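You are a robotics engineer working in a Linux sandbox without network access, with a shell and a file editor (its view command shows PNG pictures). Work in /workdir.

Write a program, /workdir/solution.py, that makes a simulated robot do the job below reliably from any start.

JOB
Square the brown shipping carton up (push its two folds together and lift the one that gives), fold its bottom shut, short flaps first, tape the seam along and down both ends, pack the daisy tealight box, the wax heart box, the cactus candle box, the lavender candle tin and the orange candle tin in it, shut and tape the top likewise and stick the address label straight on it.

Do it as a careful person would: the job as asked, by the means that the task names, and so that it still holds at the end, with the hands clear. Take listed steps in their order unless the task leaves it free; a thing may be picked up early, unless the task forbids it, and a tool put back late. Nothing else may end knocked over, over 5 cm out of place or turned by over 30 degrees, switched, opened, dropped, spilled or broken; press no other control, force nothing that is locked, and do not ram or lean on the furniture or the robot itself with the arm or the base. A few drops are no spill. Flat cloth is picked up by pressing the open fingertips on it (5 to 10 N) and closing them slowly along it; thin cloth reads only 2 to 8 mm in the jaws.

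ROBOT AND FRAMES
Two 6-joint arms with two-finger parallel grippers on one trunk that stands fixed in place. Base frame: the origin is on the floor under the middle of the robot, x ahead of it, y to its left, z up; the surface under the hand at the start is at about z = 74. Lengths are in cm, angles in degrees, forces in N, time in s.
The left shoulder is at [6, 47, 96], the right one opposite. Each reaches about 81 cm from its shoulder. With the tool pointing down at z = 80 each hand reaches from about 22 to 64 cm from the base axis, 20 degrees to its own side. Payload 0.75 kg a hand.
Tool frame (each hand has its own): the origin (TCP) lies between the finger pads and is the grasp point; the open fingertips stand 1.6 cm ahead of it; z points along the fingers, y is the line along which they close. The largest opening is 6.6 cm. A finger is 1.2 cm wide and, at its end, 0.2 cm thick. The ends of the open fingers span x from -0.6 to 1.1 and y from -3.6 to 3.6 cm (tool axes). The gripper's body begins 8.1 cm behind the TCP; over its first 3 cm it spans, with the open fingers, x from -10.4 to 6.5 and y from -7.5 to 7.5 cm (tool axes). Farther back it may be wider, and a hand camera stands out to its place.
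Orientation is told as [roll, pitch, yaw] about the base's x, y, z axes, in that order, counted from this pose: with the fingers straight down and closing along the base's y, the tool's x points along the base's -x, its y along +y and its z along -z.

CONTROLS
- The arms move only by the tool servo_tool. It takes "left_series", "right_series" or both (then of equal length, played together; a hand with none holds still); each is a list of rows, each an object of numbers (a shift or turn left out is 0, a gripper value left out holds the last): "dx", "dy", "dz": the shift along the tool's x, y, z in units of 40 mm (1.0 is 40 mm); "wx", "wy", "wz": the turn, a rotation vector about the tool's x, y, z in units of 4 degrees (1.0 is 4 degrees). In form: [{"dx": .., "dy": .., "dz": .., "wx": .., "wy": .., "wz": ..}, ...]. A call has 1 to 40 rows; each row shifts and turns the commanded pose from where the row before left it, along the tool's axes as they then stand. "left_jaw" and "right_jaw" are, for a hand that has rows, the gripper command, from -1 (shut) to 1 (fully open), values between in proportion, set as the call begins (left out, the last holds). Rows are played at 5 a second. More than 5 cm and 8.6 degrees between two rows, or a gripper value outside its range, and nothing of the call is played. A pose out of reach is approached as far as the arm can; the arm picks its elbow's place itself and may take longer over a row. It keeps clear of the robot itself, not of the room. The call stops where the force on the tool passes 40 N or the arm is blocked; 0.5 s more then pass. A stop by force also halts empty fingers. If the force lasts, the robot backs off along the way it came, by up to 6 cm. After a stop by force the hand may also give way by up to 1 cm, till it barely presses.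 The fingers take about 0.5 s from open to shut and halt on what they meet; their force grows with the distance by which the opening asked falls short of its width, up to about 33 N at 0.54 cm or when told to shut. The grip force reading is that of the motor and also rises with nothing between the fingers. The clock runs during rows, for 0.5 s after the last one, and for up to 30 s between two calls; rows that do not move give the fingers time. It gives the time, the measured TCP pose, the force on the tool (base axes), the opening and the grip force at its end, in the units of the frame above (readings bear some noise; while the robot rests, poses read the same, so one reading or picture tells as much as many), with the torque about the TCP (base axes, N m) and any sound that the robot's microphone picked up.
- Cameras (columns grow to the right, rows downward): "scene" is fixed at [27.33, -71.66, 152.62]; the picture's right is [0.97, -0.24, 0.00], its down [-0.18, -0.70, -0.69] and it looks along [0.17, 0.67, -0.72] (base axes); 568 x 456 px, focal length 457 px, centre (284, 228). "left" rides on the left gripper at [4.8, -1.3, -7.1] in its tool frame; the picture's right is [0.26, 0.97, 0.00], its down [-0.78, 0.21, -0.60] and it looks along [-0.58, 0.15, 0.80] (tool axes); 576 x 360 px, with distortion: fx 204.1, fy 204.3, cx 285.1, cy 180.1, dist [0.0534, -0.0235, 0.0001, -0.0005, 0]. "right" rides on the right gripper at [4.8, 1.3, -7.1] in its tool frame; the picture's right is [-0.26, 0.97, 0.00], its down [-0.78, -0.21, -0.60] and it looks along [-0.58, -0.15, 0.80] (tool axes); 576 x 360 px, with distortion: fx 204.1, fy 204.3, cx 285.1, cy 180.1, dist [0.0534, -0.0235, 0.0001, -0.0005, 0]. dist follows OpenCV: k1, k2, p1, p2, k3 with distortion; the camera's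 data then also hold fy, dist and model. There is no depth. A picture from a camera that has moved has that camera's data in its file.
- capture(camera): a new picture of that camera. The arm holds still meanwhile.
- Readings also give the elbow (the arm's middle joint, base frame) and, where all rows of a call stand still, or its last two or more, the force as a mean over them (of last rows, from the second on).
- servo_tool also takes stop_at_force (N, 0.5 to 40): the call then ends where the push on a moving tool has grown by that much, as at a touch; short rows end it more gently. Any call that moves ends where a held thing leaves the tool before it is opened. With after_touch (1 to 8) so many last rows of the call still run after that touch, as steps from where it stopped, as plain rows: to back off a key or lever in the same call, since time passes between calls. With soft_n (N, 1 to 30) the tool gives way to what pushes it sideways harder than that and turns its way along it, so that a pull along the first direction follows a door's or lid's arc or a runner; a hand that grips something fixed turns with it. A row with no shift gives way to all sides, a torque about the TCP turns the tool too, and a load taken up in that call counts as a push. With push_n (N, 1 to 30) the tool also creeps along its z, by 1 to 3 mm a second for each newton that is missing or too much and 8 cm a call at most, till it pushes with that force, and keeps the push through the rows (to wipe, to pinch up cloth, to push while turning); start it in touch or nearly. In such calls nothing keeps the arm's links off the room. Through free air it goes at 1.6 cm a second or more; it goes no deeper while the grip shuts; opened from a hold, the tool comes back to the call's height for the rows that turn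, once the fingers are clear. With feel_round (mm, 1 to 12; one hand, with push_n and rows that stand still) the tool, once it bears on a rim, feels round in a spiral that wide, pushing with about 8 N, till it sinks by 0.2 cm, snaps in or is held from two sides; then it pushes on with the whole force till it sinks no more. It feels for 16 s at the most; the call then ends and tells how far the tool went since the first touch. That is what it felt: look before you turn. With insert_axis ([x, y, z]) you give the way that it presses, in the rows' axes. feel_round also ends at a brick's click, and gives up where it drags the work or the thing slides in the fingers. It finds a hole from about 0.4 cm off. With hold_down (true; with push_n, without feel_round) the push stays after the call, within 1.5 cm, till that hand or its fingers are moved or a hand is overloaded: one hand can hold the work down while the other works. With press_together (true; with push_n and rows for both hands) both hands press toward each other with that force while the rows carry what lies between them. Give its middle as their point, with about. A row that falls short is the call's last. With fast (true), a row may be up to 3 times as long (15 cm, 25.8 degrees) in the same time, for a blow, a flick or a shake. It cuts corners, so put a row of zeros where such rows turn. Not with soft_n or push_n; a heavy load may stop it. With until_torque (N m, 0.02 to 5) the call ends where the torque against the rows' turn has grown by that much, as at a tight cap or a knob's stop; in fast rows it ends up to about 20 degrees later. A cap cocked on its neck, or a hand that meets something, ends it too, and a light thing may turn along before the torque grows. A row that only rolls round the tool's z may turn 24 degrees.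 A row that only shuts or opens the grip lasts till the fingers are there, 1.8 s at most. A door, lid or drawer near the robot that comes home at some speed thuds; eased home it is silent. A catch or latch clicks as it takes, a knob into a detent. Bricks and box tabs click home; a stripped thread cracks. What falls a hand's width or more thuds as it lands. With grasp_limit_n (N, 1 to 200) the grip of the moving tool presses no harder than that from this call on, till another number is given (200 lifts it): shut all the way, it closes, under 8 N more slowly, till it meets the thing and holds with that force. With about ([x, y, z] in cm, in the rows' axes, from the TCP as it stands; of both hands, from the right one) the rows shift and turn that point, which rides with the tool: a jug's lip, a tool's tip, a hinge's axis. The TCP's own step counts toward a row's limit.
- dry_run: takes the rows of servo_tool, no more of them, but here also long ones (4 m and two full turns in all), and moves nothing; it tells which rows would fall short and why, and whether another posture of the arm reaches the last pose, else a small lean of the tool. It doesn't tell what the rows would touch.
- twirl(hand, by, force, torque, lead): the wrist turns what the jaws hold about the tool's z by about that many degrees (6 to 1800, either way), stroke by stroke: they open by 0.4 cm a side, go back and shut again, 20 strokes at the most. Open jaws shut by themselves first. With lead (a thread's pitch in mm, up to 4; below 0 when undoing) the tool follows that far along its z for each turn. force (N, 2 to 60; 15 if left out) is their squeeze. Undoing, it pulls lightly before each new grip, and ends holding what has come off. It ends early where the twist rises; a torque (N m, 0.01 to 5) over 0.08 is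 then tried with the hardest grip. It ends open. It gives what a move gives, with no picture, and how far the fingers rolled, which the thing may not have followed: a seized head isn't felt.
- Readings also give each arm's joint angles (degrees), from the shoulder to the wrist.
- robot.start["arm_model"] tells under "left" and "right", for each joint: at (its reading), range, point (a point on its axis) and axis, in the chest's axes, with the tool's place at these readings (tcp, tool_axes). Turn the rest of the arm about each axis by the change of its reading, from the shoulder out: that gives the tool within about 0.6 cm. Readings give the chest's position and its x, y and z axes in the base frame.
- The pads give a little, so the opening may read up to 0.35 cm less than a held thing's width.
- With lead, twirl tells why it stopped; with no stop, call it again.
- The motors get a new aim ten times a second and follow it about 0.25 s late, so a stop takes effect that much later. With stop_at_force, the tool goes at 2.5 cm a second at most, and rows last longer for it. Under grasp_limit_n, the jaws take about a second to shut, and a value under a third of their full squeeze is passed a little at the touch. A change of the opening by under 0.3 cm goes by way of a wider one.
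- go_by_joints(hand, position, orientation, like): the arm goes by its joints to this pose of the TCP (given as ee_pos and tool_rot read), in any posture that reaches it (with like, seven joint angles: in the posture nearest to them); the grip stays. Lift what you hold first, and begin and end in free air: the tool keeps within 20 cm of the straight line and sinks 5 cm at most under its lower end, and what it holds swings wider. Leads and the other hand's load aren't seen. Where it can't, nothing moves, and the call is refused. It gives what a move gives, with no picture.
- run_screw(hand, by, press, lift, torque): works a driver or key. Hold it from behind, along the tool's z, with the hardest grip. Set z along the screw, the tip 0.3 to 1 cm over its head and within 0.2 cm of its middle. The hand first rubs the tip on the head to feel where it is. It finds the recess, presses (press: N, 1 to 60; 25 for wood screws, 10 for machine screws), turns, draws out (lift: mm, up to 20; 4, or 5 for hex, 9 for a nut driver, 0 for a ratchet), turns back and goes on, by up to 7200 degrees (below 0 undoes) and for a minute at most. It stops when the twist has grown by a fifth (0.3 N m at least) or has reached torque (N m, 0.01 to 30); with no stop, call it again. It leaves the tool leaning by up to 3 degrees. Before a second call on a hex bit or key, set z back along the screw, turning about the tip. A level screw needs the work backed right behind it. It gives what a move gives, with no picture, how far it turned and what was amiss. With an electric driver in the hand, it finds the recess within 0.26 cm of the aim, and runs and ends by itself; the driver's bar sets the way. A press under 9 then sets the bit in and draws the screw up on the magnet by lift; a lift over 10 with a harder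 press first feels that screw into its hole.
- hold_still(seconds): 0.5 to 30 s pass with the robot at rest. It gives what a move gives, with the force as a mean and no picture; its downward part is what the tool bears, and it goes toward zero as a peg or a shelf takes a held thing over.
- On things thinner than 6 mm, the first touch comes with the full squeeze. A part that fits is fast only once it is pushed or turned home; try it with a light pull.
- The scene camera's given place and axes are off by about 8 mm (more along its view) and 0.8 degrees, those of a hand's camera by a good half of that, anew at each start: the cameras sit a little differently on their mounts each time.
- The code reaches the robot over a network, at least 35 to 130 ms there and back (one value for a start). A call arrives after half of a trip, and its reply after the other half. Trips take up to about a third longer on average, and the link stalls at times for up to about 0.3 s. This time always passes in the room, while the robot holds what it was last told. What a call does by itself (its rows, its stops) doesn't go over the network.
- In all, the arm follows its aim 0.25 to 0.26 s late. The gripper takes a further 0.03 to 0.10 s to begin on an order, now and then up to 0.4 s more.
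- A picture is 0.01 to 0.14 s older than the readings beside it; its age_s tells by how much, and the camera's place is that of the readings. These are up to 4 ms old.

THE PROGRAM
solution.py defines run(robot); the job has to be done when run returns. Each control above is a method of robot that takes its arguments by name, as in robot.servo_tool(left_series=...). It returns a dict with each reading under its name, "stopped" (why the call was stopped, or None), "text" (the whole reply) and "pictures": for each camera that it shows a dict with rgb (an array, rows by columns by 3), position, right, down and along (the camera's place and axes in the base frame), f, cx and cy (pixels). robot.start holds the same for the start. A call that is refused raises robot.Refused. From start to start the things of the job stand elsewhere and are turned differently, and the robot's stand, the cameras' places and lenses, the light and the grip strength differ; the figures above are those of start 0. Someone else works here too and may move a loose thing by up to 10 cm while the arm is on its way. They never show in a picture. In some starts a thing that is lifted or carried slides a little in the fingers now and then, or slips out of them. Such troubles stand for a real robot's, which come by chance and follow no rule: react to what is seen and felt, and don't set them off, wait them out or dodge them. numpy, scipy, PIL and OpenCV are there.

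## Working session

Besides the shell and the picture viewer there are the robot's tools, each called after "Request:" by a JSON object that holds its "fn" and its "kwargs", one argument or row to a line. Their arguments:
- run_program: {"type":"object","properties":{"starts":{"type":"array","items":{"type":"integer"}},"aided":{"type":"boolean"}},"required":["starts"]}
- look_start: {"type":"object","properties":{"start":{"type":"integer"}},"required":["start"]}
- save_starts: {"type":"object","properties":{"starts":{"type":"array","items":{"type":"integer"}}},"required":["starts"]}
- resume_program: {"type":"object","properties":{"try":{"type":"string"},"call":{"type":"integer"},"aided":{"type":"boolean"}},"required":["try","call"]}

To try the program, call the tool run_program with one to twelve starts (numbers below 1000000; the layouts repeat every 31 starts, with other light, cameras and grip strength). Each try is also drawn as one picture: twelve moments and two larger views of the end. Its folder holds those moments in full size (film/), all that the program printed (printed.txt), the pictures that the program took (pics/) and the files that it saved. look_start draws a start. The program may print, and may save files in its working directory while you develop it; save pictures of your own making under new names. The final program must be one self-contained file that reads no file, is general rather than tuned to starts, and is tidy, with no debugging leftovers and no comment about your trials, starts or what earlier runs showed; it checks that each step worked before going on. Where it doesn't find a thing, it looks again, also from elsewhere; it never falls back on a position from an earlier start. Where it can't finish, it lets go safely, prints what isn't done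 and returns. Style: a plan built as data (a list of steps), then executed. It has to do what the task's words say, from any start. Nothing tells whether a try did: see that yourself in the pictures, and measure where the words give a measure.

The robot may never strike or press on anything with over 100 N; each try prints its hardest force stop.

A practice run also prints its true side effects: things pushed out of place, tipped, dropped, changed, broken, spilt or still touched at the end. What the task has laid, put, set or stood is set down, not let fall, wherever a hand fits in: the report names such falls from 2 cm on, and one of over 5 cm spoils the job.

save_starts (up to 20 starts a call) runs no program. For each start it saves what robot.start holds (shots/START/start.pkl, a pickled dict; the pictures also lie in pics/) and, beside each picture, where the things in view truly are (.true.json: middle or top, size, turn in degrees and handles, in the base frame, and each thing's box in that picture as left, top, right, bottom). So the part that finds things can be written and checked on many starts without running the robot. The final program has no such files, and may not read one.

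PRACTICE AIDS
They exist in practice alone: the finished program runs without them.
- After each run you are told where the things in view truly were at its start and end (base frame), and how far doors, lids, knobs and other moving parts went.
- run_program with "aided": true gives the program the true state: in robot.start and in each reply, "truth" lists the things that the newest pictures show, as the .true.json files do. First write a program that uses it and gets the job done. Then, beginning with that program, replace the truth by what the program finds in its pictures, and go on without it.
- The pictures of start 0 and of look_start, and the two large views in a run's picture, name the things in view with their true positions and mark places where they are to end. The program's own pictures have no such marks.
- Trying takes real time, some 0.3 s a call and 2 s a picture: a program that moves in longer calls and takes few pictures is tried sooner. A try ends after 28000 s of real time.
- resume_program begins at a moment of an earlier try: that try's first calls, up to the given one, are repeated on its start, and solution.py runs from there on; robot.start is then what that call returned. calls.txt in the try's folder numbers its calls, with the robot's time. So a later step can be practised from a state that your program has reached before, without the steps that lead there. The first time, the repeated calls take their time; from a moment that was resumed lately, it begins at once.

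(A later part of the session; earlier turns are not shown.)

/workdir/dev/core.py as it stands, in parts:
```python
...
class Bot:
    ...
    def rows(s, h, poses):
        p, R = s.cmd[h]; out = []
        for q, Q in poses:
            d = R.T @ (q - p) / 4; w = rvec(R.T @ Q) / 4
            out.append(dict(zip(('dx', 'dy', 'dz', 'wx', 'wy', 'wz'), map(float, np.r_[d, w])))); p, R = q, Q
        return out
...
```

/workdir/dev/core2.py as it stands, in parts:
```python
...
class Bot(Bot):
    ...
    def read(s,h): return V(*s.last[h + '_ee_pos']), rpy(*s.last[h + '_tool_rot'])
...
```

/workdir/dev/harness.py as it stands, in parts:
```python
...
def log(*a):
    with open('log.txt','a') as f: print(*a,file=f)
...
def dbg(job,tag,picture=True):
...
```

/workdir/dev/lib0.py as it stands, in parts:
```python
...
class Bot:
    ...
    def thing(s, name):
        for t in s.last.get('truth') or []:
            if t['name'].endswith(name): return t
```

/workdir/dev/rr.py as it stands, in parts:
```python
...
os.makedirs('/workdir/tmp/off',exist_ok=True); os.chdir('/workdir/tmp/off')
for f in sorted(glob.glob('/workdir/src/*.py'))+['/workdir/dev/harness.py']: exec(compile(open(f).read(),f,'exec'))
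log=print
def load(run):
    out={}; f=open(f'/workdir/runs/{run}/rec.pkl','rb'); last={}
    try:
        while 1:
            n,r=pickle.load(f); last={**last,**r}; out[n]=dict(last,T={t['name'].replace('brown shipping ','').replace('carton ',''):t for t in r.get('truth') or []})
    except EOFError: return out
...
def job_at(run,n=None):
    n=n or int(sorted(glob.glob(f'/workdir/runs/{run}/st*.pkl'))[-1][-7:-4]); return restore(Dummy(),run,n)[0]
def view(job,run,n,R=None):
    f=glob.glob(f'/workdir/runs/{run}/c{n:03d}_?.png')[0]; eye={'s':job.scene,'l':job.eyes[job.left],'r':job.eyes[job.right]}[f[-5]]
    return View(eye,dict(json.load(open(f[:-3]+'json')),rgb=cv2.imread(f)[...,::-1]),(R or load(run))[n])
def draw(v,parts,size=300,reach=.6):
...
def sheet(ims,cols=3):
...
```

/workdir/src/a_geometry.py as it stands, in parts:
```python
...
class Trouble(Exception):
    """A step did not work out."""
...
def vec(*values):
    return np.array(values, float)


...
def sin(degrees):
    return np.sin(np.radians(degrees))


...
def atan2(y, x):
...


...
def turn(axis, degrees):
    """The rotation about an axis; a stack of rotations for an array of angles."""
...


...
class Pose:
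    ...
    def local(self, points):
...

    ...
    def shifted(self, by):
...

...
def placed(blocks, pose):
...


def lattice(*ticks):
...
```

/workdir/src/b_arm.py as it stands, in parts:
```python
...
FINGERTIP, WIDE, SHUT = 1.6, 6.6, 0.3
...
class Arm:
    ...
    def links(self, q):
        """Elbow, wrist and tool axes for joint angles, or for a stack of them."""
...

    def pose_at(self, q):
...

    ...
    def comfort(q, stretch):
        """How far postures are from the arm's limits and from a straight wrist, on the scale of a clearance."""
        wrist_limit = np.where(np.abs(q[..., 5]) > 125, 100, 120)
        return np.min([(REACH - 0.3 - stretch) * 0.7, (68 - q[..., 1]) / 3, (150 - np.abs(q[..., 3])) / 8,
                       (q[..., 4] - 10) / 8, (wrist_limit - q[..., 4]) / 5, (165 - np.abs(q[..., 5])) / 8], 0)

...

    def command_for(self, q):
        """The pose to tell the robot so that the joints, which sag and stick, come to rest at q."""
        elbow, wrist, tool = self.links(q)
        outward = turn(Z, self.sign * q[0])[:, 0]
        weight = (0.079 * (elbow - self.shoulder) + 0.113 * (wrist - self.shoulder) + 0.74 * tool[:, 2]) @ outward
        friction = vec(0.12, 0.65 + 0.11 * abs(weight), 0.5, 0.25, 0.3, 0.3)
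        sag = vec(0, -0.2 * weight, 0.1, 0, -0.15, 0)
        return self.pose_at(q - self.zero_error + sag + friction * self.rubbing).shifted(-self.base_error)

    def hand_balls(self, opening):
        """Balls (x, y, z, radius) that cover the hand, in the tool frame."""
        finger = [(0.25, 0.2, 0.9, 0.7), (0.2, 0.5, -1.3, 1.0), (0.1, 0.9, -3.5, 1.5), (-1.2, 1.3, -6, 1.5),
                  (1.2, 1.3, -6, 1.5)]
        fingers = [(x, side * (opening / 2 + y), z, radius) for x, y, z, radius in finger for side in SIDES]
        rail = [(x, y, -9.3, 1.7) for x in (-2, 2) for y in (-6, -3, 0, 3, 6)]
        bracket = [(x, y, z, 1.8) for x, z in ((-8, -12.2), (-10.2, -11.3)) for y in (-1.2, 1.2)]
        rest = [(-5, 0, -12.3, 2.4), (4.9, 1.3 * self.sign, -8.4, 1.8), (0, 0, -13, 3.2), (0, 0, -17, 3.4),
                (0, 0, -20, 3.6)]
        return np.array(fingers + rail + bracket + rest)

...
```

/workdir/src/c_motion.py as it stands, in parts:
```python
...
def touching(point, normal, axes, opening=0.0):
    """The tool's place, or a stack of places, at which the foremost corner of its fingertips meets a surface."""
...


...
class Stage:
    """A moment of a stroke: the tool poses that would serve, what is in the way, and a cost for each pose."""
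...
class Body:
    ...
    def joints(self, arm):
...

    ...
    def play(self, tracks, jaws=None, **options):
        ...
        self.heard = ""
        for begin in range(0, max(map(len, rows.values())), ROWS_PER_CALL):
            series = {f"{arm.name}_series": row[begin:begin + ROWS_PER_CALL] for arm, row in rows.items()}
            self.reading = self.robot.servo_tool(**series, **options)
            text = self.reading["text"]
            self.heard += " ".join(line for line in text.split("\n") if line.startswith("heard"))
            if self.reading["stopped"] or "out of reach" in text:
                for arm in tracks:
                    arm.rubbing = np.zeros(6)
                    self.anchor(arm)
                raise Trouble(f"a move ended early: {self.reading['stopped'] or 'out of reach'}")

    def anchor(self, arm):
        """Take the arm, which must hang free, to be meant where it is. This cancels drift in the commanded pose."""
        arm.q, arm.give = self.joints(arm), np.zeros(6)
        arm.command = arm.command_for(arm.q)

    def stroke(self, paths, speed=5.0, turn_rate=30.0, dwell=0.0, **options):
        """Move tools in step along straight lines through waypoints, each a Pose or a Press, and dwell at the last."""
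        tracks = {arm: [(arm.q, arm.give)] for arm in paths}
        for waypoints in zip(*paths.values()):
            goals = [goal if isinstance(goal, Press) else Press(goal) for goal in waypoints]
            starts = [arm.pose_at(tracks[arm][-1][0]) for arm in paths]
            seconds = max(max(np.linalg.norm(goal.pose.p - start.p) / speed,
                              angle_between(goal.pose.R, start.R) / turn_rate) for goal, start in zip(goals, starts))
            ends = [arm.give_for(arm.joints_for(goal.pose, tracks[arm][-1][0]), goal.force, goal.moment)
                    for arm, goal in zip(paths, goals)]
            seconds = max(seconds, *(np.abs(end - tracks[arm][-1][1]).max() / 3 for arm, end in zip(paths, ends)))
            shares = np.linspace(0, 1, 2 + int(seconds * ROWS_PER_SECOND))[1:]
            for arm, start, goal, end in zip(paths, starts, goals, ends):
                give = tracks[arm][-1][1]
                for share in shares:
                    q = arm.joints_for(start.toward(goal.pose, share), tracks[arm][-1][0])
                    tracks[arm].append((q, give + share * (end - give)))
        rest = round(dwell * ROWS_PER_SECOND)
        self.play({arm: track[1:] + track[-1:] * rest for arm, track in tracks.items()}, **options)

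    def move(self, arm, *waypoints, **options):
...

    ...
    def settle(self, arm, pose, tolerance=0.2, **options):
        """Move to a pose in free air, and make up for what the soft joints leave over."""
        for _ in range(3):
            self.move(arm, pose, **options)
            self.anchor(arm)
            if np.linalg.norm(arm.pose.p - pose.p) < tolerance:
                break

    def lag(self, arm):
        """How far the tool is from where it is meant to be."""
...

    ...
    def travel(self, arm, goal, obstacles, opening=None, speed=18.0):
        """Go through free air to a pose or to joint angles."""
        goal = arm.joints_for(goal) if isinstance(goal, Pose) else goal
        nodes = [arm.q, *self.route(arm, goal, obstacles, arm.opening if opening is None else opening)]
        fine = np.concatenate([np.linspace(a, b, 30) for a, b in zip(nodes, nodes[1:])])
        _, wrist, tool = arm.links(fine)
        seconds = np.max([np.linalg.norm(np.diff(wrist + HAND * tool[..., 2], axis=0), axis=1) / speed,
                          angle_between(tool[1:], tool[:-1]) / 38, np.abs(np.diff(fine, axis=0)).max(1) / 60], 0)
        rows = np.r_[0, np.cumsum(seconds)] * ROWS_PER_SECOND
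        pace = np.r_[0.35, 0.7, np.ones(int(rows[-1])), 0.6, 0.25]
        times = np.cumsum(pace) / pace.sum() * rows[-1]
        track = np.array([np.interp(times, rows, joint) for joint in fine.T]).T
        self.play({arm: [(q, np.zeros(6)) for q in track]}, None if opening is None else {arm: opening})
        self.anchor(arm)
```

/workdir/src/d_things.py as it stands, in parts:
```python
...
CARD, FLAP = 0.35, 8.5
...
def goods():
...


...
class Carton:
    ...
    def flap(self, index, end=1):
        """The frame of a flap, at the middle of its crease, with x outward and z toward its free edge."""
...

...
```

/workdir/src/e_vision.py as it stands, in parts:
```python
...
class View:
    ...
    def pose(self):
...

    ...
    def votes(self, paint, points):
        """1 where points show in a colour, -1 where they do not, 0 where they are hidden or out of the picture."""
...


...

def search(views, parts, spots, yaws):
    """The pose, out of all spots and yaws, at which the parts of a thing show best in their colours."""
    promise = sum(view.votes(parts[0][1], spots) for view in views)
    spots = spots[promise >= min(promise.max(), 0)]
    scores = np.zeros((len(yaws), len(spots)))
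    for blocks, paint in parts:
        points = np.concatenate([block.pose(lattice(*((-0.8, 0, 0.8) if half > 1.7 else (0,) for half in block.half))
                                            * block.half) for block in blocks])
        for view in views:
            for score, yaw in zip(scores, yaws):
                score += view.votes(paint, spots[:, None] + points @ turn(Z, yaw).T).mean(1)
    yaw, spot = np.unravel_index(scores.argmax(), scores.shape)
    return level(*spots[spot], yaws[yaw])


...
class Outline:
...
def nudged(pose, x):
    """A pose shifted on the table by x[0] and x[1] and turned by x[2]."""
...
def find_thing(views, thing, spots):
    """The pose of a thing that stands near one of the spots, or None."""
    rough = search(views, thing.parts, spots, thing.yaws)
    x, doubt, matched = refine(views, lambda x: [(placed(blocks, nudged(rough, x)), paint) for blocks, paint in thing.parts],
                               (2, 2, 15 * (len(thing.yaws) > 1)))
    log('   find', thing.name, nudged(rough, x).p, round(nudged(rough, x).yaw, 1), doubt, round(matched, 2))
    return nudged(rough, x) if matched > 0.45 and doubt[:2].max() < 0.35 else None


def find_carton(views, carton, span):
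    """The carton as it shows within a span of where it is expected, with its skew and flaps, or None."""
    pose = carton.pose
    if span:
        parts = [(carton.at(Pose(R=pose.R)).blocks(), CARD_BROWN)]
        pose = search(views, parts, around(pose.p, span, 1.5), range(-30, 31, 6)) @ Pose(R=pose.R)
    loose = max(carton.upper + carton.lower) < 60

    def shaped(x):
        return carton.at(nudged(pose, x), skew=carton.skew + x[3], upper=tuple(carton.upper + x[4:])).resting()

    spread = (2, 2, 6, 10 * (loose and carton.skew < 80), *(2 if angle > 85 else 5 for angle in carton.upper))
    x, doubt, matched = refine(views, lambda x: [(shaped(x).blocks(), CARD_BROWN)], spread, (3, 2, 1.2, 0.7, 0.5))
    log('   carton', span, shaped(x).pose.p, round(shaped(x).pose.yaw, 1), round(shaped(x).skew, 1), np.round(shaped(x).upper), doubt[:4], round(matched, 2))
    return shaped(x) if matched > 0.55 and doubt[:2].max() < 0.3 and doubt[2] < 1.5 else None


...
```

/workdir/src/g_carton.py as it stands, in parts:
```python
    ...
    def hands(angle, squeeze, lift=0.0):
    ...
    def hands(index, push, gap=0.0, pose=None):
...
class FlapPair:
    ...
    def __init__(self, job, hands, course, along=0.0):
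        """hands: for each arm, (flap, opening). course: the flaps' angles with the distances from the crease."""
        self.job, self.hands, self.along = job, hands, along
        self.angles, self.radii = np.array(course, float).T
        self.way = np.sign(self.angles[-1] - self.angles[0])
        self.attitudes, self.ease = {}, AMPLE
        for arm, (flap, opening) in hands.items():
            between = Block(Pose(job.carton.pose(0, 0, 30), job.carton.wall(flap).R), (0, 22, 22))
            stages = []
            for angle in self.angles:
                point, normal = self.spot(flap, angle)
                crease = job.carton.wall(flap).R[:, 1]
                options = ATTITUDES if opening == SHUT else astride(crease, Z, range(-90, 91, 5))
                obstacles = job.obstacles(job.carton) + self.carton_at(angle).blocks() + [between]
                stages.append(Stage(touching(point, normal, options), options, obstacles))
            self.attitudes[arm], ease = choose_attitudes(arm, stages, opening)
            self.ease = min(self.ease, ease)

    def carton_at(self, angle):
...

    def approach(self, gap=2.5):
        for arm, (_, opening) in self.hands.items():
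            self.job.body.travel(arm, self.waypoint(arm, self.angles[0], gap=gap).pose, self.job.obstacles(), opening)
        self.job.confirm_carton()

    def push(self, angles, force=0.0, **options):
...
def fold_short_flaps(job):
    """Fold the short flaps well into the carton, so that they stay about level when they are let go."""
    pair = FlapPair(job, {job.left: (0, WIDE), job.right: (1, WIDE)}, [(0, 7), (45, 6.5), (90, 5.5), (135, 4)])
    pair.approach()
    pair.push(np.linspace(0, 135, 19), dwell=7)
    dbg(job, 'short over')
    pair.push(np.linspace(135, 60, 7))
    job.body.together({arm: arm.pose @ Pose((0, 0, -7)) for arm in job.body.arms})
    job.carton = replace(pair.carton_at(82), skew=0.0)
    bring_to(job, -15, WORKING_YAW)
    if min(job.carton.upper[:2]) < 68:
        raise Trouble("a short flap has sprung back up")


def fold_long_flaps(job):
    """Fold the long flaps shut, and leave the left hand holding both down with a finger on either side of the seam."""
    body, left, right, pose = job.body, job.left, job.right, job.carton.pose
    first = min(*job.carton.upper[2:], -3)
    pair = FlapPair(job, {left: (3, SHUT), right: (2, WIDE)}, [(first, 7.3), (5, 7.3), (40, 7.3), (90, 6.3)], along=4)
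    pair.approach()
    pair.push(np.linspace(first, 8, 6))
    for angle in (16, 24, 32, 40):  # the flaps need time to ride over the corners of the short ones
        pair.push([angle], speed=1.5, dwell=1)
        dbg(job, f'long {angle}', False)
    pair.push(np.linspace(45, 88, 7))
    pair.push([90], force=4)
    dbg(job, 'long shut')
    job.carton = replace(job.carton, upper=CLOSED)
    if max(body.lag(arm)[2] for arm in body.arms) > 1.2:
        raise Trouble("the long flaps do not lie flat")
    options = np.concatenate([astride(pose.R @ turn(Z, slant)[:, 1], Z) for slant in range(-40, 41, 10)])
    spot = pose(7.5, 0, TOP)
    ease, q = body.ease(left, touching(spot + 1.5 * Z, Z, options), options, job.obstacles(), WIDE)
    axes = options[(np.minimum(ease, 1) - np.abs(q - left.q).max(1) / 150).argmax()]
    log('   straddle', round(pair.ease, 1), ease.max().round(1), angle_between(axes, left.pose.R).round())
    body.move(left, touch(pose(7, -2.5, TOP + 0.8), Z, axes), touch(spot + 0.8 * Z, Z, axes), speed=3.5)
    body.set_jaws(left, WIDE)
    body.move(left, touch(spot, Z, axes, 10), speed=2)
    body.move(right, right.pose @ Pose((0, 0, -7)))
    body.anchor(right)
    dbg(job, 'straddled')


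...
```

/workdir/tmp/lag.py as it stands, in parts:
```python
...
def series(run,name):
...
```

```bash
cd /workdir && cat > tmp/lag2.py <<'EOF'
__name__='x'; exec(open('/workdir/tmp/lag.py').read())
for j in (1,2):
  for run in sorted(glob.glob('/workdir/runs/051*')):
    for name in('left','right'):
        o=[]; 
        for n,path,q,wt in series(run.split('/')[-1],name):
            d=np.diff(path[:,j]); d=d[np.abs(d)>1e-3]
            if not len(d): continue
            k=len(d)-1
            while k>0 and d[k-1]*d[-1]>0: k-=1
            o.append((np.sign(d[-1]),round(wt,1),round(d[k:].sum()),round(path[-1,j]-q[j],1)))
        print(j,run[-2:],name[0],' '.join(f'({w},{d}){l}' for s,w,d,l in sorted(o)))
EOF
python3 tmp/lag2.py
```

```text
1 13 l (1.7,-91)-1.8 (1.9,-31)-2.1 (6.3,-30)-2.8 (6.6,-22)-3.0 (5.6,44)-0.2 (7.7,22)-0.8 (7.8,1)-0.6 (8.1,71)-0.4 (8.7,5)-1.2 (9.0,27)-0.6 (9.0,38)-0.2
1 13 r (1.7,-83)-0.7 (1.9,-43)-0.9 (1.9,-26)-1.1 (1.9,-21)-1.4 (3.3,-44)-1.1 (7.2,-21)-2.5 (3.4,20)-0.1 (3.7,36)0.2 (7.4,61)0.0 (8.4,30)-0.6 (8.6,47)-0.6
1 22 l (1.8,-56)-1.2 (1.9,-30)-1.3 (3.8,-57)-1.5 (6.0,0)-2.0 (6.1,-36)-1.9 (5.5,42)0.1 (5.6,19)0.2 (6.3,8)-0.1 (7.7,69)-0.0 (8.1,30)0.3 (8.6,32)-0.1 (8.7,20)0.0
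1 22 r (1.5,-64)-1.5 (1.8,-51)-1.5 (1.9,-89)-1.0 (1.9,-63)-1.5 (1.9,-15)-0.9 (6.4,-13)-2.2 (2.3,9)0.4 (2.9,15)0.4 (7.7,69)0.0 (8.0,60)0.4 (8.5,79)0.1
1 t5 l (1.9,-50)-0.9 (1.9,-43)-0.8 (6.1,-38)-2.4 (6.1,-28)-2.1 (5.4,38)0.4 (6.4,49)0.1 (7.8,26)0.4 (8.3,1)-0.1 (8.3,33)0.2 (8.6,28)-0.8 (9.0,7)-0.5 (9.0,12)-0.5
1 t5 r (1.1,-71)-1.9 (1.9,-47)-1.6 (1.9,-25)-1.5 (1.9,-4)-1.5 (2.2,-41)-1.4 (5.0,-31)-1.9 (7.5,-18)-3.1 (3.9,26)0.0 (5.5,45)0.5 (6.7,56)0.5 (7.6,17)0.3 (8.3,40)-0.3 (8.4,6)0.2
1 t9 l (1.7,-66)-2.2 (1.9,-30)-2.3 (6.8,-25)-2.9 (7.1,-22)-3.1 (7.7,-5)-2.7 (8.2,-15)-3.0 (8.4,80)-1.0 (8.9,26)-0.9 (9.1,24)-0.7
1 t9 r (0.3,-65)-2.4 (1.9,-35)-1.2 (5.6,-29)-2.1 (3.9,23)0.4 (8.1,62)0.1
2 13 l (5.6,-13)0.2 (7.7,-38)0.1 (8.1,-33)-0.4 (8.7,-45)0.0 (9.0,-59)0.1 (9.0,-50)0.4 (1.7,61)-0.3 (1.9,15)-0.1 (6.3,53)0.9 (6.6,62)0.5 (7.8,11)0.5
2 13 r (1.9,-36)-0.6 (1.9,-17)-0.9 (3.7,-6)0.0 (7.4,-36)-0.8 (8.4,-26)0.3 (8.6,-103)0.4 (1.7,109)0.2 (1.9,28)-0.1 (3.3,65)0.2 (3.4,16)0.5 (7.2,32)0.7
2 22 l (5.5,-13)-0.1 (5.6,-22)-0.7 (6.3,-4)-0.4 (7.7,-38)-0.7 (8.1,-46)-1.3 (8.6,-77)-1.4 (8.7,-30)-0.6 (1.8,8)0.2 (1.9,26)0.4 (3.8,101)0.2 (6.0,0)0.2 (6.1,62)-0.2
2 22 r (1.9,-25)-1.3 (2.3,-12)-0.6 (7.7,-38)-0.4 (8.0,-92)-1.0 (8.5,-111)-0.7 (1.5,88)0.4 (1.8,58)0.3 (1.9,58)-0.0 (1.9,64)-0.1 (2.9,23)-0.3 (6.4,42)0.4
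2 t5 l (1.9,-4)-0.7 (5.4,-10)-1.1 (6.4,-10)-0.6 (7.8,-42)-1.4 (8.3,-46)-1.1 (8.3,-1)-0.5 (8.6,-52)0.5 (9.0,-17)-0.2 (1.9,33)-0.1 (6.1,62)0.2 (6.1,67)0.7 (9.0,3)0.6
2 t5 r (1.9,-14)-0.5 (1.9,-1)-0.7 (2.2,-18)-0.9 (6.7,-80)-1.0 (7.6,-12)-1.0 (8.3,-67)-0.5 (8.4,-4)-0.6 (1.1,92)0.3 (1.9,40)0.3 (3.9,13)0.2 (5.0,55)0.4 (5.5,5)-0.1 (7.5,29)0.7
2 t9 l (8.4,-45)-0.5 (8.9,-57)-0.6 (9.1,-48)-0.4 (1.7,31)-0.2 (1.9,20)0.3 (6.8,37)0.4 (7.1,52)0.1 (7.7,14)0.2 (8.2,16)0.6
2 t9 r (8.1,-58)-0.7 (0.3,56)1.7 (1.9,29)0.4 (3.9,2)0.2 (5.6,56)0.8
```

```bash
cd /workdir && cat > tmp/t.py <<'EOF'
exec(open('/workdir/dev/rr.py').read())
R=load('051_start9'); print(R[25]['right_joint angles'],R[25]['right_ee_pos'],R[25]['right_elbow'])
run='051_start13'; R=load(run); j=job_at(run); print([R[n]['T'].get('wax heart box',{}).get('centre') for n in (39,41,43)])
g=j.goods[1]; V=[view(j,run,n,R) for n in (39,41,43)]
sheet([draw(v,[(placed(b,g.pose),p) for b,p in g.parts],250) for v in V])
st=pickle.load(open('/workdir/shots/9/start.pkl','rb')); print([x['range'] for x in st['arm_model']['right']['joints']] if 'joints' in st['arm_model']['right'] else st['arm_model']['right'])
EOF
python3 tmp/t.py
```

```text
[-23.3, -35.6, 0.0, 168.3, 84.7, 36.3, 45.4] [29.52, -44.33, 91.8] [-5.49, -41.86, 123.77]
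[None, [30.3, 23.1, 75.3], None]
{'at': [40.36, 6.39, 0.0, 84.04, -0.09, 90.17, 40.31], 'range': [[-175.0, 175.0], [-104.0, 70.0], [0.0, 0.0], [2.0, 178.0], [-175.0, 175.0], [-105.0, 126.0], [-175.0, 175.0]], 'point': [[6.0, -47.0, -4.8], [6.0, -47.0, 0.0], [6.0, -47.0, 0.0], [13.05, -41.0, 29.15], [28.29, -28.05, 29.0], [35.91, -21.58, 28.92], [35.84, -21.66, 18.45]], 'axis': [[0.0, 0.0, 1.0], [-0.6476, 0.7619, 0.0], [0.0, 0.0, 0.0], [-0.6476, 0.7619, 0.0], [0.7619, 0.6476, -0.0076], [-0.6476, 0.7619, -0.0016], [-0.0071, -0.0081, -0.9999]], 'slides': [False, False, False, False, False, False, False], 'tcp': [35.78, -21.74, 8.95], 'tool_axes': [[-1.0, -0.0002, 0.0063], [-0.0002, 1.0, -0.0081], [-0.0063, -0.0081, -0.9999]]}
```

View /workdir/tmp/a.png

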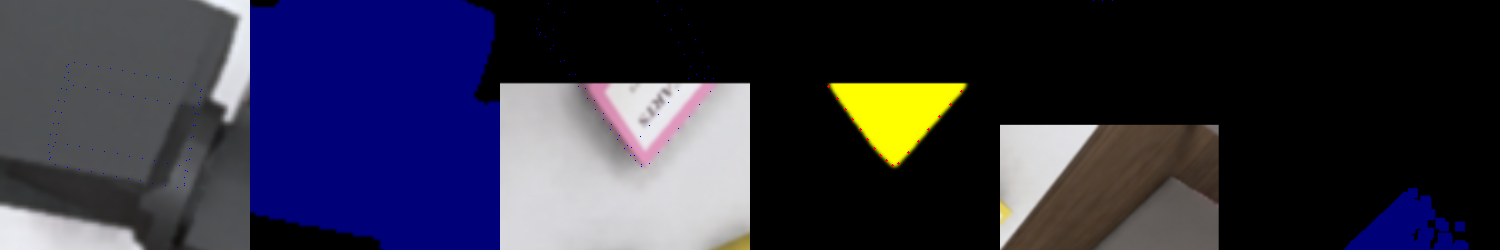

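```bash
cd /workdir && cat > dev/ed.py <<'EOF'
import glob
def sub(old,new,count=1):
    hits=[f for f in sorted(glob.glob('/workdir/src/*.py'))+['/workdir/dev/harness.py'] if old in open(f).read()]
    assert len(hits)==1,(hits,old[:60]); s=open(hits[0]).read(); assert count is None or s.count(old)==count,(s.count(old),old[:60])
    open(hits[0],'w').write(s.replace(old,new))
def span(a,b,new):
    """replace from a up to (not including) b"""
    hits=[f for f in sorted(glob.glob('/workdir/src/*.py'))+['/workdir/dev/harness.py'] if a in open(f).read()]
    assert len(hits)==1,(hits,a[:60]); s=open(hits[0]).read(); assert s.count(a)==1,a; i=s.index(a); j=s.index(b,i+len(a)) if b else len(s)
    open(hits[0],'w').write(s[:i]+new+s[j:])
EOF
python3 - <<'EOF'
exec(open('dev/ed.py').read())
span("    def command_for(self, q):","    def hand_balls",'''    def softness(self, q):
        """By how much the joints sag under the arm's weight, and by how much they stick."""
        elbow, wrist, tool = self.links(q)
        outward = turn(Z, self.sign * q[0])[:, 0]
        weight = (0.079 * (elbow - self.shoulder) + 0.113 * (wrist - self.shoulder) + 0.74 * tool[:, 2]) @ outward
        return vec(0, 0.17 * weight, -0.1, 0, 0.15, 0), vec(0.15, 0.68 + 0.11 * abs(weight), 0.6, 0.3, 0.35, 0.3)

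    def command_for(self, q):
        """The pose to tell the robot so that the joints come to rest at q."""
        sag, friction = self.softness(q)
        return self.pose_at(q - self.zero_error - sag + friction * self.rubbing).shifted(-self.base_error)

''')
sub("(68 - q[..., 1]) / 3, (150 - np.abs(q[..., 3])) / 8,\n                       (q[..., 4] - 10) / 8, (wrist_limit - q[..., 4]) / 5, (165 - np.abs(q[..., 5])) / 8], 0)",
    "(68 - q[..., 1]) / 3, (155 - q[..., 2]) / 6,\n                       (150 - np.abs(q[..., 3])) / 8, (q[..., 4] - 10) / 8, (wrist_limit - q[..., 4]) / 5,\n                       (165 - np.abs(q[..., 5])) / 8], 0)")
span("    def anchor(self, arm):","    def stroke(",'''    def anchor(self, arm, drift=0.3):
        """Take the arm, which must hang free, to be meant where it is.

        Of the way by which it has missed its aim, a share is put down to drift of the command, the rest to friction.
        """
        q = self.joints(arm)
        arm.rubbing = np.clip(arm.rubbing + (1 - drift) * (arm.q + arm.give - q) / arm.softness(q)[1], -1.4, 1.4)
        arm.q, arm.give = q, np.zeros(6)
        arm.command = arm.command_for(q)

''')
sub("""                    arm.rubbing = np.zeros(6)
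                    self.anchor(arm)
""","""                    arm.q, arm.give = self.joints(arm), np.zeros(6)
                    arm.rubbing = np.divide(*arm.softness(arm.q)) * bool(self.reading["stopped"])
                    arm.command = arm.command_for(arm.q)
""")
sub("""            self.move(arm, pose, **options)
            self.anchor(arm)
""","""            self.move(arm, pose, **options)
            self.anchor(arm, 0.8)
""")
sub("pace = np.r_[0.35, 0.7, np.ones(int(rows[-1])), 0.6, 0.25]","pace = np.r_[0.35, 0.7, np.ones(int(rows[-1])), 0.75, 0.5, 0.3, 0.15]")
sub("""None if opening is None else {arm: opening})
        self.anchor(arm)""","""None if opening is None else {arm: opening})
        self.anchor(arm, 0.2)""")
sub("""    for blocks, paint in parts:
        points = np.concatenate([block.pose(lattice(*((-0.8, 0, 0.8) if half > 1.7 else (0,) for half in block.half))
                                            * block.half) for block in blocks])
""","""    for blocks, paint in parts:
        points = core_of(blocks)
""")
sub("def search(views,",'''def core_of(blocks):
    """A few points spread through the inside of blocks."""
    return np.concatenate([block.pose(lattice(*((-0.8, 0, 0.8) if half > 1.7 else (0,) for half in block.half))
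                                      * block.half) for block in blocks])


def search(views,''')
span("    log('   find', thing.name","def find_carton",'''    pose = nudged(rough, x)
    shown = np.mean([np.any([view.votes(paint, pose(core_of(blocks))) > 0 for view in views], 0).mean()
                     for blocks, paint in thing.parts])
    log('   find', thing.name[:6], pose.p[:2].round(1), round(pose.yaw), doubt, round(matched, 2), round(shown, 2))
    return pose if matched > 0.45 and doubt[:2].max() < 0.35 and shown > 0.7 else None


''')
sub("""    pair.push(np.linspace(0, 135, 19), dwell=7)
""","""    pair.push(np.linspace(0, 135, 19))
    pair.push([135], force=6, dwell=7)
""")
sub("""    log('   carton', span, shaped(x).pose.p, round(shaped(x).pose.yaw, 1), round(shaped(x).skew, 1), np.round(shaped(x).upper), doubt[:4], round(matched, 2))""",
"""    log('   carton', span, shaped(x).pose.p[:2].round(1), round(shaped(x).pose.yaw), round(shaped(x).skew), np.round(shaped(x).upper), doubt[:2].max().round(2), round(matched, 2))""")
EOF
dev/b STOP_ON_TROUBLE=1
```

```text
(no output)
```

Request:
{"fn": "run_program", "kwargs": {
  "starts": [0,22],
  "aided": true
}}

```text
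start 0: the program ran to its end; ended at 262 s after 110 calls; force stops 1, the hardest at 40 N; side effects: parcel back bottom is still touched; parcel front bottom is still touched; picture: runs/052_start0/film.png
truly, at the start (base frame, cm): brown shipping carton middle [44.3, -13.3, 74.2], turned -73.0 degrees; daisy tealight box middle [44.3, 22.4, 75.2], turned -118.0 degrees; brown shipping carton inside top [40.0, -14.6, 82.8], turned -73.0 degrees; wax heart box middle [33.8, 15.2, 75.3], turned 15.0 degrees; cactus candle box middle [48.7, 12.1, 76.0], turned 119.0 degrees; lavender candle tin middle [31.0, 5.6, 75.9], turned 174.0 degrees; orange candle tin middle [59.4, 23.6, 75.9], turned -81.0 degrees; address label middle [58.9, 12.2, 81.5], turned -92.0 degrees; brown shipping carton left bottom flap middle [34.6, -12.6, 74.9], turned to 0.0 degrees (shut 90.0, open 0.0); brown shipping carton front bottom flap middle [35.3, -16.1, 74.2], turned to 0.0 degrees (shut 90.0, open 0.0); brown shipping carton left wall middle [43.2, -10.0, 74.9], turned to 2.0 degrees (shut 90.0, open 0.0); label feeder middle [61.5, 12.1, 77.7], turned -92.0 degrees; brown shipping carton left top flap middle [51.8, -7.3, 74.9], turned to 0.0 degrees (shut 90.0, open 0.0); brown shipping carton front top flap middle [53.2, -10.5, 74.2], turned to 0.0 degrees (shut 90.0, open 0.0); brown shipping carton back bottom flap middle [40.4, -32.3, 75.2], turned to 0.0 degrees (shut 90.0, open 0.0); brown shipping carton back wall middle [49.3, -29.5, 75.2], turned to 178.0 degrees (shut 90.0, open 0.0)
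truly, at the end (base frame, cm): brown shipping carton middle [36.2, -18.7, 87.6], turned -49.0 degrees; daisy tealight box middle [44.3, 22.4, 75.2], turned -118.0 degrees; wax heart box middle [33.8, 15.2, 75.3], turned 15.0 degrees; lavender candle tin middle [31.0, 5.6, 75.9], turned 174.0 degrees; orange candle tin middle [59.4, 23.6, 75.9], turned -81.0 degrees; address label middle [58.9, 12.2, 81.5], turned -92.0 degrees; brown shipping carton back bottom flap middle [49.0, -7.3, 96.6], turned to 6.2 degrees (shut 90.0, open 0.0); brown shipping carton front bottom flap middle [37.0, -18.0, 96.9], turned to 11.1 degrees (shut 90.0, open 0.0); brown shipping carton left bottom flap middle [37.5, -6.7, 93.3], turned to 74.2 degrees (shut 90.0, open 0.0); brown shipping carton back wall middle [49.2, -7.1, 87.3], turned to 89.4 degrees (shut 90.0, open 0.0); brown shipping carton right bottom flap middle [48.0, -18.8, 92.8], turned to 80.8 degrees (shut 90.0, open 0.0); brown shipping carton left wall middle [34.7, -3.7, 87.4], turned to 90.6 degrees (shut 90.0, open 0.0); brown shipping carton back top flap middle [48.0, -8.1, 78.1], turned to 17.1 degrees (shut 90.0, open 0.0); brown shipping carton right wall middle [50.7, -22.0, 87.5], turned to 90.6 degrees (shut 90.0, open 0.0); brown shipping carton front top flap middle [36.0, -18.9, 78.3], turned to -1.9 degrees (shut 90.0, open 0.0); brown shipping carton right top flap middle [50.6, -22.2, 78.5], turned to 0.1 degrees (shut 90.0, open 0.0)
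truly, parts that move: brown shipping carton left bottom flap turns from 90 (shut) to 0 (open) degrees: 0 at the start, 0 to 122.8 on the way, 74.2 at the end; brown shipping carton front bottom flap turns from 90 (shut) to 0 (open) degrees: 0 at the start, 0 to 11.5 on the way, 11.1 at the end; brown shipping carton left wall turns from 90 (shut) to 0 (open) degrees: 2 at the start, 2 to 135 on the way, 90.6 at the end; brown shipping carton left top flap turns from 90 (shut) to 0 (open) degrees: 0 at the start, 0 to 0 on the way, 0 at the end; brown shipping carton front top flap turns from 90 (shut) to 0 (open) degrees: 0 at the start, -5.4 to 0.5 on the way, -1.9 at the end; brown shipping carton back bottom flap turns from 90 (shut) to 0 (open) degrees: 0 at the start, 0 to 6.7 on the way, 6.2 at the end; brown shipping carton back wall turns from 90 (shut) to 0 (open) degrees: 178 at the start, 45 to 178 on the way, 89.4 at the end; brown shipping carton right bottom flap turns from 90 (shut) to 0 (open) degrees: -0 at the start, -0 to 134.3 on the way, 80.8 at the end
Could not fold the bottom's long flaps: a move ended early: stopped in row 2 (right hand): the force on the tool passed its limit at 40 N (the readings are from after the stop); the commanded pose is now the measured one.

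start 22: the program ran to its end; ended at 270 s after 112 calls; force stops 1, the hardest at 40 N; side effects: parcel back bottom is still touched; parcel front bottom is still touched; picture: runs/052_start22/film.png
truly, at the start (base frame, cm): brown shipping carton middle [42.4, -0.6, 74.2], turned -91.0 degrees; daisy tealight box middle [42.6, 29.7, 75.2], turned -119.0 degrees; brown shipping carton inside top [37.9, -0.5, 82.8], turned -91.0 degrees; wax heart box middle [32.7, 27.5, 75.3], turned 169.0 degrees; cactus candle box middle [35.4, 17.6, 76.0], turned 12.0 degrees; lavender candle tin middle [44.1, 18.1, 75.9], turned 27.0 degrees; orange candle tin middle [60.9, 29.1, 75.9], turned 97.0 degrees; address label middle [57.5, 16.8, 81.5], turned -94.0 degrees; brown shipping carton front bottom flap middle [33.0, -0.4, 74.2], turned to 0.0 degrees (shut 90.0, open 0.0); brown shipping carton left bottom flap middle [33.5, 3.1, 74.9], turned to 0.0 degrees (shut 90.0, open 0.0); brown shipping carton left wall middle [42.5, 2.9, 74.9], turned to 2.0 degrees (shut 90.0, open 0.0); brown shipping carton back bottom flap middle [32.7, -17.4, 75.2], turned to 0.0 degrees (shut 90.0, open 0.0); brown shipping carton back wall middle [42.1, -17.6, 75.2], turned to 178.0 degrees (shut 90.0, open 0.0); brown shipping carton left top flap middle [51.5, 2.8, 74.9], turned to 0.0 degrees (shut 90.0, open 0.0); brown shipping carton front top flap middle [51.8, -0.8, 74.2], turned to 0.0 degrees (shut 90.0, open 0.0); brown shipping carton back top flap middle [51.5, -17.8, 75.2], turned to 0.0 degrees (shut 90.0, open 0.0)
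truly, at the end (base frame, cm): brown shipping carton middle [36.7, -18.3, 87.6], turned -50.0 degrees; daisy tealight box middle [42.6, 29.7, 75.2], turned -119.0 degrees; brown shipping carton inside top [43.4, -12.8, 92.1], turned -50.0 degrees; wax heart box middle [32.7, 27.5, 75.3], turned 169.0 degrees; cactus candle box middle [35.4, 17.6, 76.0], turned 12.0 degrees; orange candle tin middle [60.9, 29.1, 75.9], turned 97.0 degrees; address label middle [57.5, 16.8, 81.5], turned -94.0 degrees; brown shipping carton front bottom flap middle [37.2, -17.9, 97.0], turned to 8.5 degrees (shut 90.0, open 0.0); brown shipping carton back bottom flap middle [49.6, -7.6, 97.0], turned to 7.4 degrees (shut 90.0, open 0.0); brown shipping carton left bottom flap middle [38.3, -6.6, 93.6], turned to 73.0 degrees (shut 90.0, open 0.0); brown shipping carton back wall middle [50.1, -7.2, 87.6], turned to 89.9 degrees (shut 90.0, open 0.0); brown shipping carton right bottom flap middle [48.5, -18.9, 93.4], turned to 75.1 degrees (shut 90.0, open 0.0); brown shipping carton left wall middle [35.6, -3.4, 87.6], turned to 90.1 degrees (shut 90.0, open 0.0); brown shipping carton right wall middle [51.2, -22.1, 87.6], turned to 90.1 degrees (shut 90.0, open 0.0); brown shipping carton front top flap middle [36.5, -18.5, 78.3], turned to -3.0 degrees (shut 90.0, open 0.0); brown shipping carton back top flap middle [49.7, -7.5, 78.3], turned to 5.4 degrees (shut 90.0, open 0.0)
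truly, parts that move: brown shipping carton front bottom flap turns from 90 (shut) to 0 (open) degrees: 0 at the start, 0 to 9 on the way, 8.5 at the end; brown shipping carton left bottom flap turns from 90 (shut) to 0 (open) degrees: 0 at the start, 0 to 121.6 on the way, 73 at the end; brown shipping carton left wall turns from 90 (shut) to 0 (open) degrees: 2 at the start, 2 to 135 on the way, 90.1 at the end; brown shipping carton back bottom flap turns from 90 (shut) to 0 (open) degrees: 0 at the start, 0 to 8.1 on the way, 7.4 at the end; brown shipping carton back wall turns from 90 (shut) to 0 (open) degrees: 178 at the start, 45 to 178 on the way, 89.9 at the end; brown shipping carton left top flap turns from 90 (shut) to 0 (open) degrees: 0 at the start, 0 to 1.6 on the way, 1.3 at the end; brown shipping carton front top flap turns from 90 (shut) to 0 (open) degrees: 0 at the start, -8.6 to 0.1 on the way, -3 at the end; brown shipping carton back top flap turns from 90 (shut) to 0 (open) degrees: 0 at the start, 0 to 17.7 on the way, 5.4 at the end
Could not fold the bottom's long flaps: a move ended early: stopped in row 2 (right hand): the force on the tool passed its limit at 40 N (the readings are from after the stop); the commanded pose is now the measured one.
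```

```bash
cd /workdir && dev/lg 052 2
```

```text
#### runs/052_start0
== mark 43 t=103.9 cpu=5 next 2: square the carton up
 carton 0 [46.8 -21.3] 107 88 [-0 0 1 2] 0.04 0.99
 ease left 0.74
 ease right 1.26
 carton 0 [46.8 -21.4] 107 88 [-0 0 1 0] 0.06 0.99
#56 popped d=[0 0.2 0] dyaw=1 tilt 0 lW 40 B:0,0,?,0 T:0,?,0,? lag [0.1 -0 -0] [0.1 0.6 1]
#60 over d=[-3.8 -0.3 7.8] dyaw=0 tilt 41 lW 135 rW 135 B:0,0,?,0 T:0,0,?,0 lag [0.5 0.2 -0.2] [0.5 -0.7 0.1]
 carton 0 [44.8 -14.2] 107 4 [1 1 1 -1] 0.06 0.96
 state d=[-0.1 0.1 0] dyaw=0 tilt 0 lW 86 rW 86 B:0,0,?,0 T:0,0,?,0 lavend [0.1 -0.5 0] -0
== mark 67 t=167.4 cpu=7 next 3: stand the carton bottom up
 carry [40 -15] [1.1, 0.8, 0.6, 1.5, 0.3] 1.5
 carton 0 [44.9 -14.1] 108 4 [1 1 -0 1] 0.07 0.96
#74 held d=[-0.7 0.1 0] dyaw=0 tilt 0 lW 90 rW 90 B:0,0,?,0 T:0,0,0,0 lag [-0 -0 -0.4] [0.2 0.2 0.4]
#76 down d=[0 0.1 0.2] dyaw=-2 tilt 90 lW 91 rW 91 B:0,0,0,0 T:0,0,?,0 lag [0.1 0 -0.3] [0.1 0.1 0.1]
 carton 0 [40 -15] 129 -3 [-1 1 1 -0] 0.06 0.89
 state d=[0.4 0.1 0] dyaw=0 tilt 90 lW 92 rW 92 B:0,0,0,0 T:0,?,?,? lavend [0.1 -0.5 0] -0
== mark 83 t=203.4 cpu=10 next 4: fold the bottom's short flaps
 carton 0 [39.9 -14.9] 129 -2 [0 -0 0 -0] 0.06 0.93
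#91 short over d=[-0 0.1 0] dyaw=1 tilt 90 lW 92 rW 92 B:123,134,0,0 T:0,0,0,? lag [-0.2 0 1.2] [0.2 0.2 0]
 carton 0 [40.2 -14.9] 131 0 [82 81 -1 -0] 0.06 0.78
 state d=[-0.3 0.3 0] dyaw=-1 tilt 90 lW 92 rW 92 B:73,80,0,0 T:0,?,?,? lavend [0.1 -0.5 0] -0
== mark 98 t=237.7 cpu=11 next 5: fold the bottom's long flaps
 carton 0 [39.8 -14.9] 130 0 [82 81 -2 -2] 0.05 0.85
#105 long 16 d=[-0.2 -0.4 0] dyaw=0 tilt 90 lW 90 rW 90 B:73,80,10,6 T:?,?,0,4 lag [1.5 1 0.2] [-0.3 0.1 -0.1]
#106 long 24 d=[-0.3 -1.2 0] dyaw=0 tilt 90 lW 91 rW 91 B:73,80,11,6 T:?,?,-2,8 lag [3 2 0.4] [-0.4 -0.1 0.1]
#107 long 32 d=[-0.3 -1.9 0] dyaw=0 tilt 91 lW 91 rW 90 B:74,80,11,6 T:?,?,-5,13 lag [4.4 3.1 0.7] [-0.5 -0.1 0.5]
#108 long 40 d=[-0.3 -2.7 0] dyaw=0 tilt 91 lW 91 rW 91 B:74,81,12,7 T:?,?,-5,18 lag [5.9 4.2 0.7] [-0.4 -0.1 1.2]
 TEXT 109 ['stopped in row 2 (right hand): the force on the tool passed its limit at 40 N (the readings are from after the stop); the commanded pose is now the measured one']
#110 !!TROUBLE a move ended early: stopped in row 2 (right hand): the force on the tool passed its limit at 40 N (the readings are from after the stop); the commanded pose is now the measured one ['fo
wall 192 cpu 12
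#### runs/052_start22
== mark 45 t=117.4 cpu=5 next 2: square the carton up
 carton 0 [41.8 -8.8] 89 88 [0 0 1 -0] 0.04 0.99
 ease left -0.34
 ease right 1.5
 carton 0 [41.7 -8.7] 89 88 [1 -2 3 0] 0.08 0.97
#58 popped d=[-0.5 -0.6 0.1] dyaw=1 tilt 1 lW 39 B:0,?,0,0 T:2,?,0,0 lag [0.1 -0.3 0.2] [0.6 -0 0.7]
#62 over d=[-2.9 -0.7 8.3] dyaw=-1 tilt 44 lW 135 rW 135 B:0,0,?,0 T:1,?,0,0 lag [0.4 0.5 0.5] [0.5 -0.5 -0.3]
 carton 0 [42 -4] 88 -3 [1 1 -1 -3] 0.07 0.9
 state d=[-0.1 -0.4 -0.1] dyaw=0 tilt 0 lW 92 rW 92 B:0,0,1,0 T:1,?,?,0
== mark 69 t=179.0 cpu=6 next 3: stand the carton bottom up
 carry [40 -15] [1.3, 1.5, 0.6, 1.5, -1.0] 1.5
 carton 0 [42 -3.9] 88 -3 [-0 0 -1 -3] 0.06 0.94
#76 held d=[0.1 -0.5 -0.1] dyaw=0 tilt 0 lW 91 rW 91 B:0,0,?,0 T:1,0,?,0 lag [0 -0 -0.2] [0.4 0.1 -0]
#78 down d=[-0.3 -0.1 0.2] dyaw=0 tilt 90 lW 90 rW 90 B:0,0,?,0 T:1,0,?,? lag [-0.3 0.2 -0.4] [-0.1 0.3 -0.1]
 carton 0 [40 -15.1] 130 0 [-0 2 2 -0] 0.05 0.92
 state d=[-0.3 -0.2 0] dyaw=1 tilt 90 lW 89 rW 89 B:0,0,1,0 T:1,?,?,?
== mark 85 t=215.9 cpu=10 next 4: fold the bottom's short flaps
 carton 0 [39.8 -14.7] 130 1 [-0 -1 2 -0] 0.07 0.93
#93 short over d=[-0.3 -0.4 0.2] dyaw=1 tilt 90 lW 89 rW 89 B:122,125,1,0 T:1,0,?,2 lag [-0.4 0.3 1.3] [-0.1 0.8 0.5]
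 carton 0 [40 -15] 130 0 [81 82 3 -1] 0.05 0.88
 state d=[-0.4 -0.4 0] dyaw=1 tilt 90 lW 89 rW 89 B:72,75,1,0 T:1,?,?,?
== mark 100 t=247.1 cpu=11 next 5: fold the bottom's long flaps
 carton 0 [40.2 -15.3] 130 0 [81 82 3 -1] 0.04 0.83
#107 long 16 d=[-0.3 -1.1 0] dyaw=0 tilt 90 lW 90 rW 90 B:72,75,8,7 T:?,?,-1,4 lag [1.6 1.2 0.3] [0 -0 -0]
#108 long 24 d=[-0.3 -1.8 0] dyaw=-1 tilt 90 lW 90 rW 90 B:72,75,9,8 T:?,?,-4,8 lag [3 2.1 0.5] [-0.2 -0.2 0.2]
#109 long 32 d=[-0.3 -2.7 0] dyaw=0 tilt 91 lW 90 rW 90 B:72,75,9,8 T:?,?,-7,13 lag [4.5 3.3 0.8] [-0.2 -0.2 0.7]
#110 long 40 d=[-0.3 -3.5 0] dyaw=-1 tilt 91 lW 90 rW 90 B:73,75,9,8 T:?,?,-9,18 lag [5.9 4.3 1.2] [-0.2 -0.2 1.1]
 TEXT 111 ['stopped in row 2 (right hand): the force on the tool passed its limit at 40 N (the readings are from after the stop); the commanded pose is now the measured one']
#112 !!TROUBLE a move ended early: stopped in row 2 (right hand): the force on the tool passed its limit at 40 N (the readings are from after the stop); the commanded pose is now the measured one ['fo
wall 201 cpu 12
```

```bash
cd /workdir && python3 - <<'EOF'
exec(open('dev/ed.py').read())
sub("""                stages.append(Stage(touching(point, normal, options), options, obstacles))
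""","""                grazing = np.maximum(options[..., 2] @ normal + sin(24), 0)
                stages.append(Stage(touching(point, normal, options), options, obstacles, 40 * grazing))
""")
sub("""    def approach(self, gap=2.5):""",'''    def reached(self, arm):
        """The angle to which a hand has pushed its flap."""
        hinge = self.carton_at(0).flap(self.hands[arm][0])
        x, _, z = hinge.local(self.job.body.tool(arm)(lattice((-0.35, 0.85), (0,), (FINGERTIP,)))).T
        return self.way * (self.way * atan2(-x, z) + atan2(CARD / 2, np.hypot(x, z))).max()

    def approach(self, gap=2.5):''')
sub("""    dbg(job, 'short over')
""","""    dbg(job, f'short over {pair.ease:.1f} {[round(pair.reached(a)) for a in job.body.arms]}')
""")
span("    pair.push(np.linspace(first, 8, 6))","    pair.push(np.linspace(45, 88, 7))",'''    pair.push(np.linspace(first, 17, 6))
    for force in (4, 8, 11, 14, 17, 20, None):  # the flaps have to ride up over the corners of the short ones
        angle = np.mean([pair.reached(arm) for arm in body.arms])
        dbg(job, f'long before {force}: {angle:.0f}', False)
        if angle > 33:
            break
        if force is None:
            raise Trouble("the long flaps jam on the short ones")
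        pair.push([angle + 3], force, dwell=2)
''')
EOF
dev/b STOP_ON_TROUBLE=1 UNTIL=6 "RESUME='052_start0',83"
```

```text
(no output)
```

Request:
{"fn": "resume_program", "kwargs": {
  "try": "052_start0",
  "call": 83,
  "aided": true
}}

```text
start 0: the program ran to its end; ended at 275 s after 33 calls; force stops 0; side effects: parcel back bottom is still touched; parcel front bottom is still touched; picture: runs/053_start0/film.png
truly, at the start (base frame, cm): brown shipping carton middle [44.3, -13.3, 74.2], turned -73.0 degrees; daisy tealight box middle [44.3, 22.4, 75.2], turned -118.0 degrees; brown shipping carton inside top [40.0, -14.6, 82.8], turned -73.0 degrees; wax heart box middle [33.8, 15.2, 75.3], turned 15.0 degrees; cactus candle box middle [48.7, 12.1, 76.0], turned 119.0 degrees; lavender candle tin middle [31.0, 5.6, 75.9], turned 174.0 degrees; orange candle tin middle [59.4, 23.6, 75.9], turned -81.0 degrees; address label middle [58.9, 12.2, 81.5], turned -92.0 degrees; brown shipping carton left bottom flap middle [34.6, -12.6, 74.9], turned to 0.0 degrees (shut 90.0, open 0.0); brown shipping carton front bottom flap middle [35.3, -16.1, 74.2], turned to 0.0 degrees (shut 90.0, open 0.0); brown shipping carton left wall middle [43.2, -10.0, 74.9], turned to 2.0 degrees (shut 90.0, open 0.0); label feeder middle [61.5, 12.1, 77.7], turned -92.0 degrees; brown shipping carton left top flap middle [51.8, -7.3, 74.9], turned to 0.0 degrees (shut 90.0, open 0.0); brown shipping carton front top flap middle [53.2, -10.5, 74.2], turned to 0.0 degrees (shut 90.0, open 0.0); brown shipping carton back bottom flap middle [40.4, -32.3, 75.2], turned to 0.0 degrees (shut 90.0, open 0.0); brown shipping carton back wall middle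 [49.3, -29.5, 75.2], turned to 178.0 degrees (shut 90.0, open 0.0)
truly, at the end (base frame, cm): brown shipping carton middle [33.6, -20.9, 87.6], turned -50.0 degrees; daisy tealight box middle [44.3, 22.4, 75.2], turned -118.0 degrees; brown shipping carton inside top [40.2, -15.3, 92.1], turned -50.0 degrees; wax heart box middle [33.8, 15.2, 75.3], turned 15.0 degrees; cactus candle box middle [48.7, 12.1, 76.0], turned 119.0 degrees; lavender candle tin middle [31.0, 5.6, 75.9], turned 174.0 degrees; orange candle tin middle [59.4, 23.6, 75.9], turned -81.0 degrees; address label middle [58.9, 12.2, 81.5], turned -92.0 degrees; brown shipping carton left bottom flap middle [35.2, -9.3, 92.3], turned to 90.0 degrees (shut 90.0, open 0.0); brown shipping carton left wall middle [32.4, -6.0, 87.6], turned to 89.8 degrees (shut 90.0, open 0.0); brown shipping carton front bottom flap middle [36.9, -18.1, 92.7], turned to 90.3 degrees (shut 90.0, open 0.0); brown shipping carton back bottom flap middle [43.6, -12.5, 92.7], turned to 90.3 degrees (shut 90.0, open 0.0); brown shipping carton back wall middle [46.9, -9.7, 87.7], turned to 90.2 degrees (shut 90.0, open 0.0); brown shipping carton right bottom flap middle [45.3, -21.3, 92.3], turned to 90.0 degrees (shut 90.0, open 0.0); brown shipping carton left top flap middle [32.4, -6.0, 78.6], turned to 0.0 degrees (shut 90.0, open 0.0); brown shipping carton back top flap middle [47.0, -9.6, 78.3], turned to -1.4 degrees (shut 90.0, open 0.0)
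truly, parts that move: brown shipping carton left bottom flap turns from 90 (shut) to 0 (open) degrees: 0 at the start, 0 to 149.9 on the way, 90 at the end; brown shipping carton front bottom flap turns from 90 (shut) to 0 (open) degrees: 0 at the start, 0 to 90.3 on the way, 90.3 at the end; brown shipping carton left wall turns from 90 (shut) to 0 (open) degrees: 2 at the start, 2 to 135 on the way, 89.8 at the end; brown shipping carton left top flap turns from 90 (shut) to 0 (open) degrees: 0 at the start, 0 to 0 on the way, 0 at the end; brown shipping carton front top flap turns from 90 (shut) to 0 (open) degrees: 0 at the start, -0.5 to 2.2 on the way, 2.2 at the end; brown shipping carton back bottom flap turns from 90 (shut) to 0 (open) degrees: 0 at the start, 0 to 90.3 on the way, 90.3 at the end; brown shipping carton back wall turns from 90 (shut) to 0 (open) degrees: 178 at the start, 45 to 178 on the way, 90.2 at the end; brown shipping carton right bottom flap turns from 90 (shut) to 0 (open) degrees: -0 at the start, -0 to 140.8 on the way, 90 at the end
```

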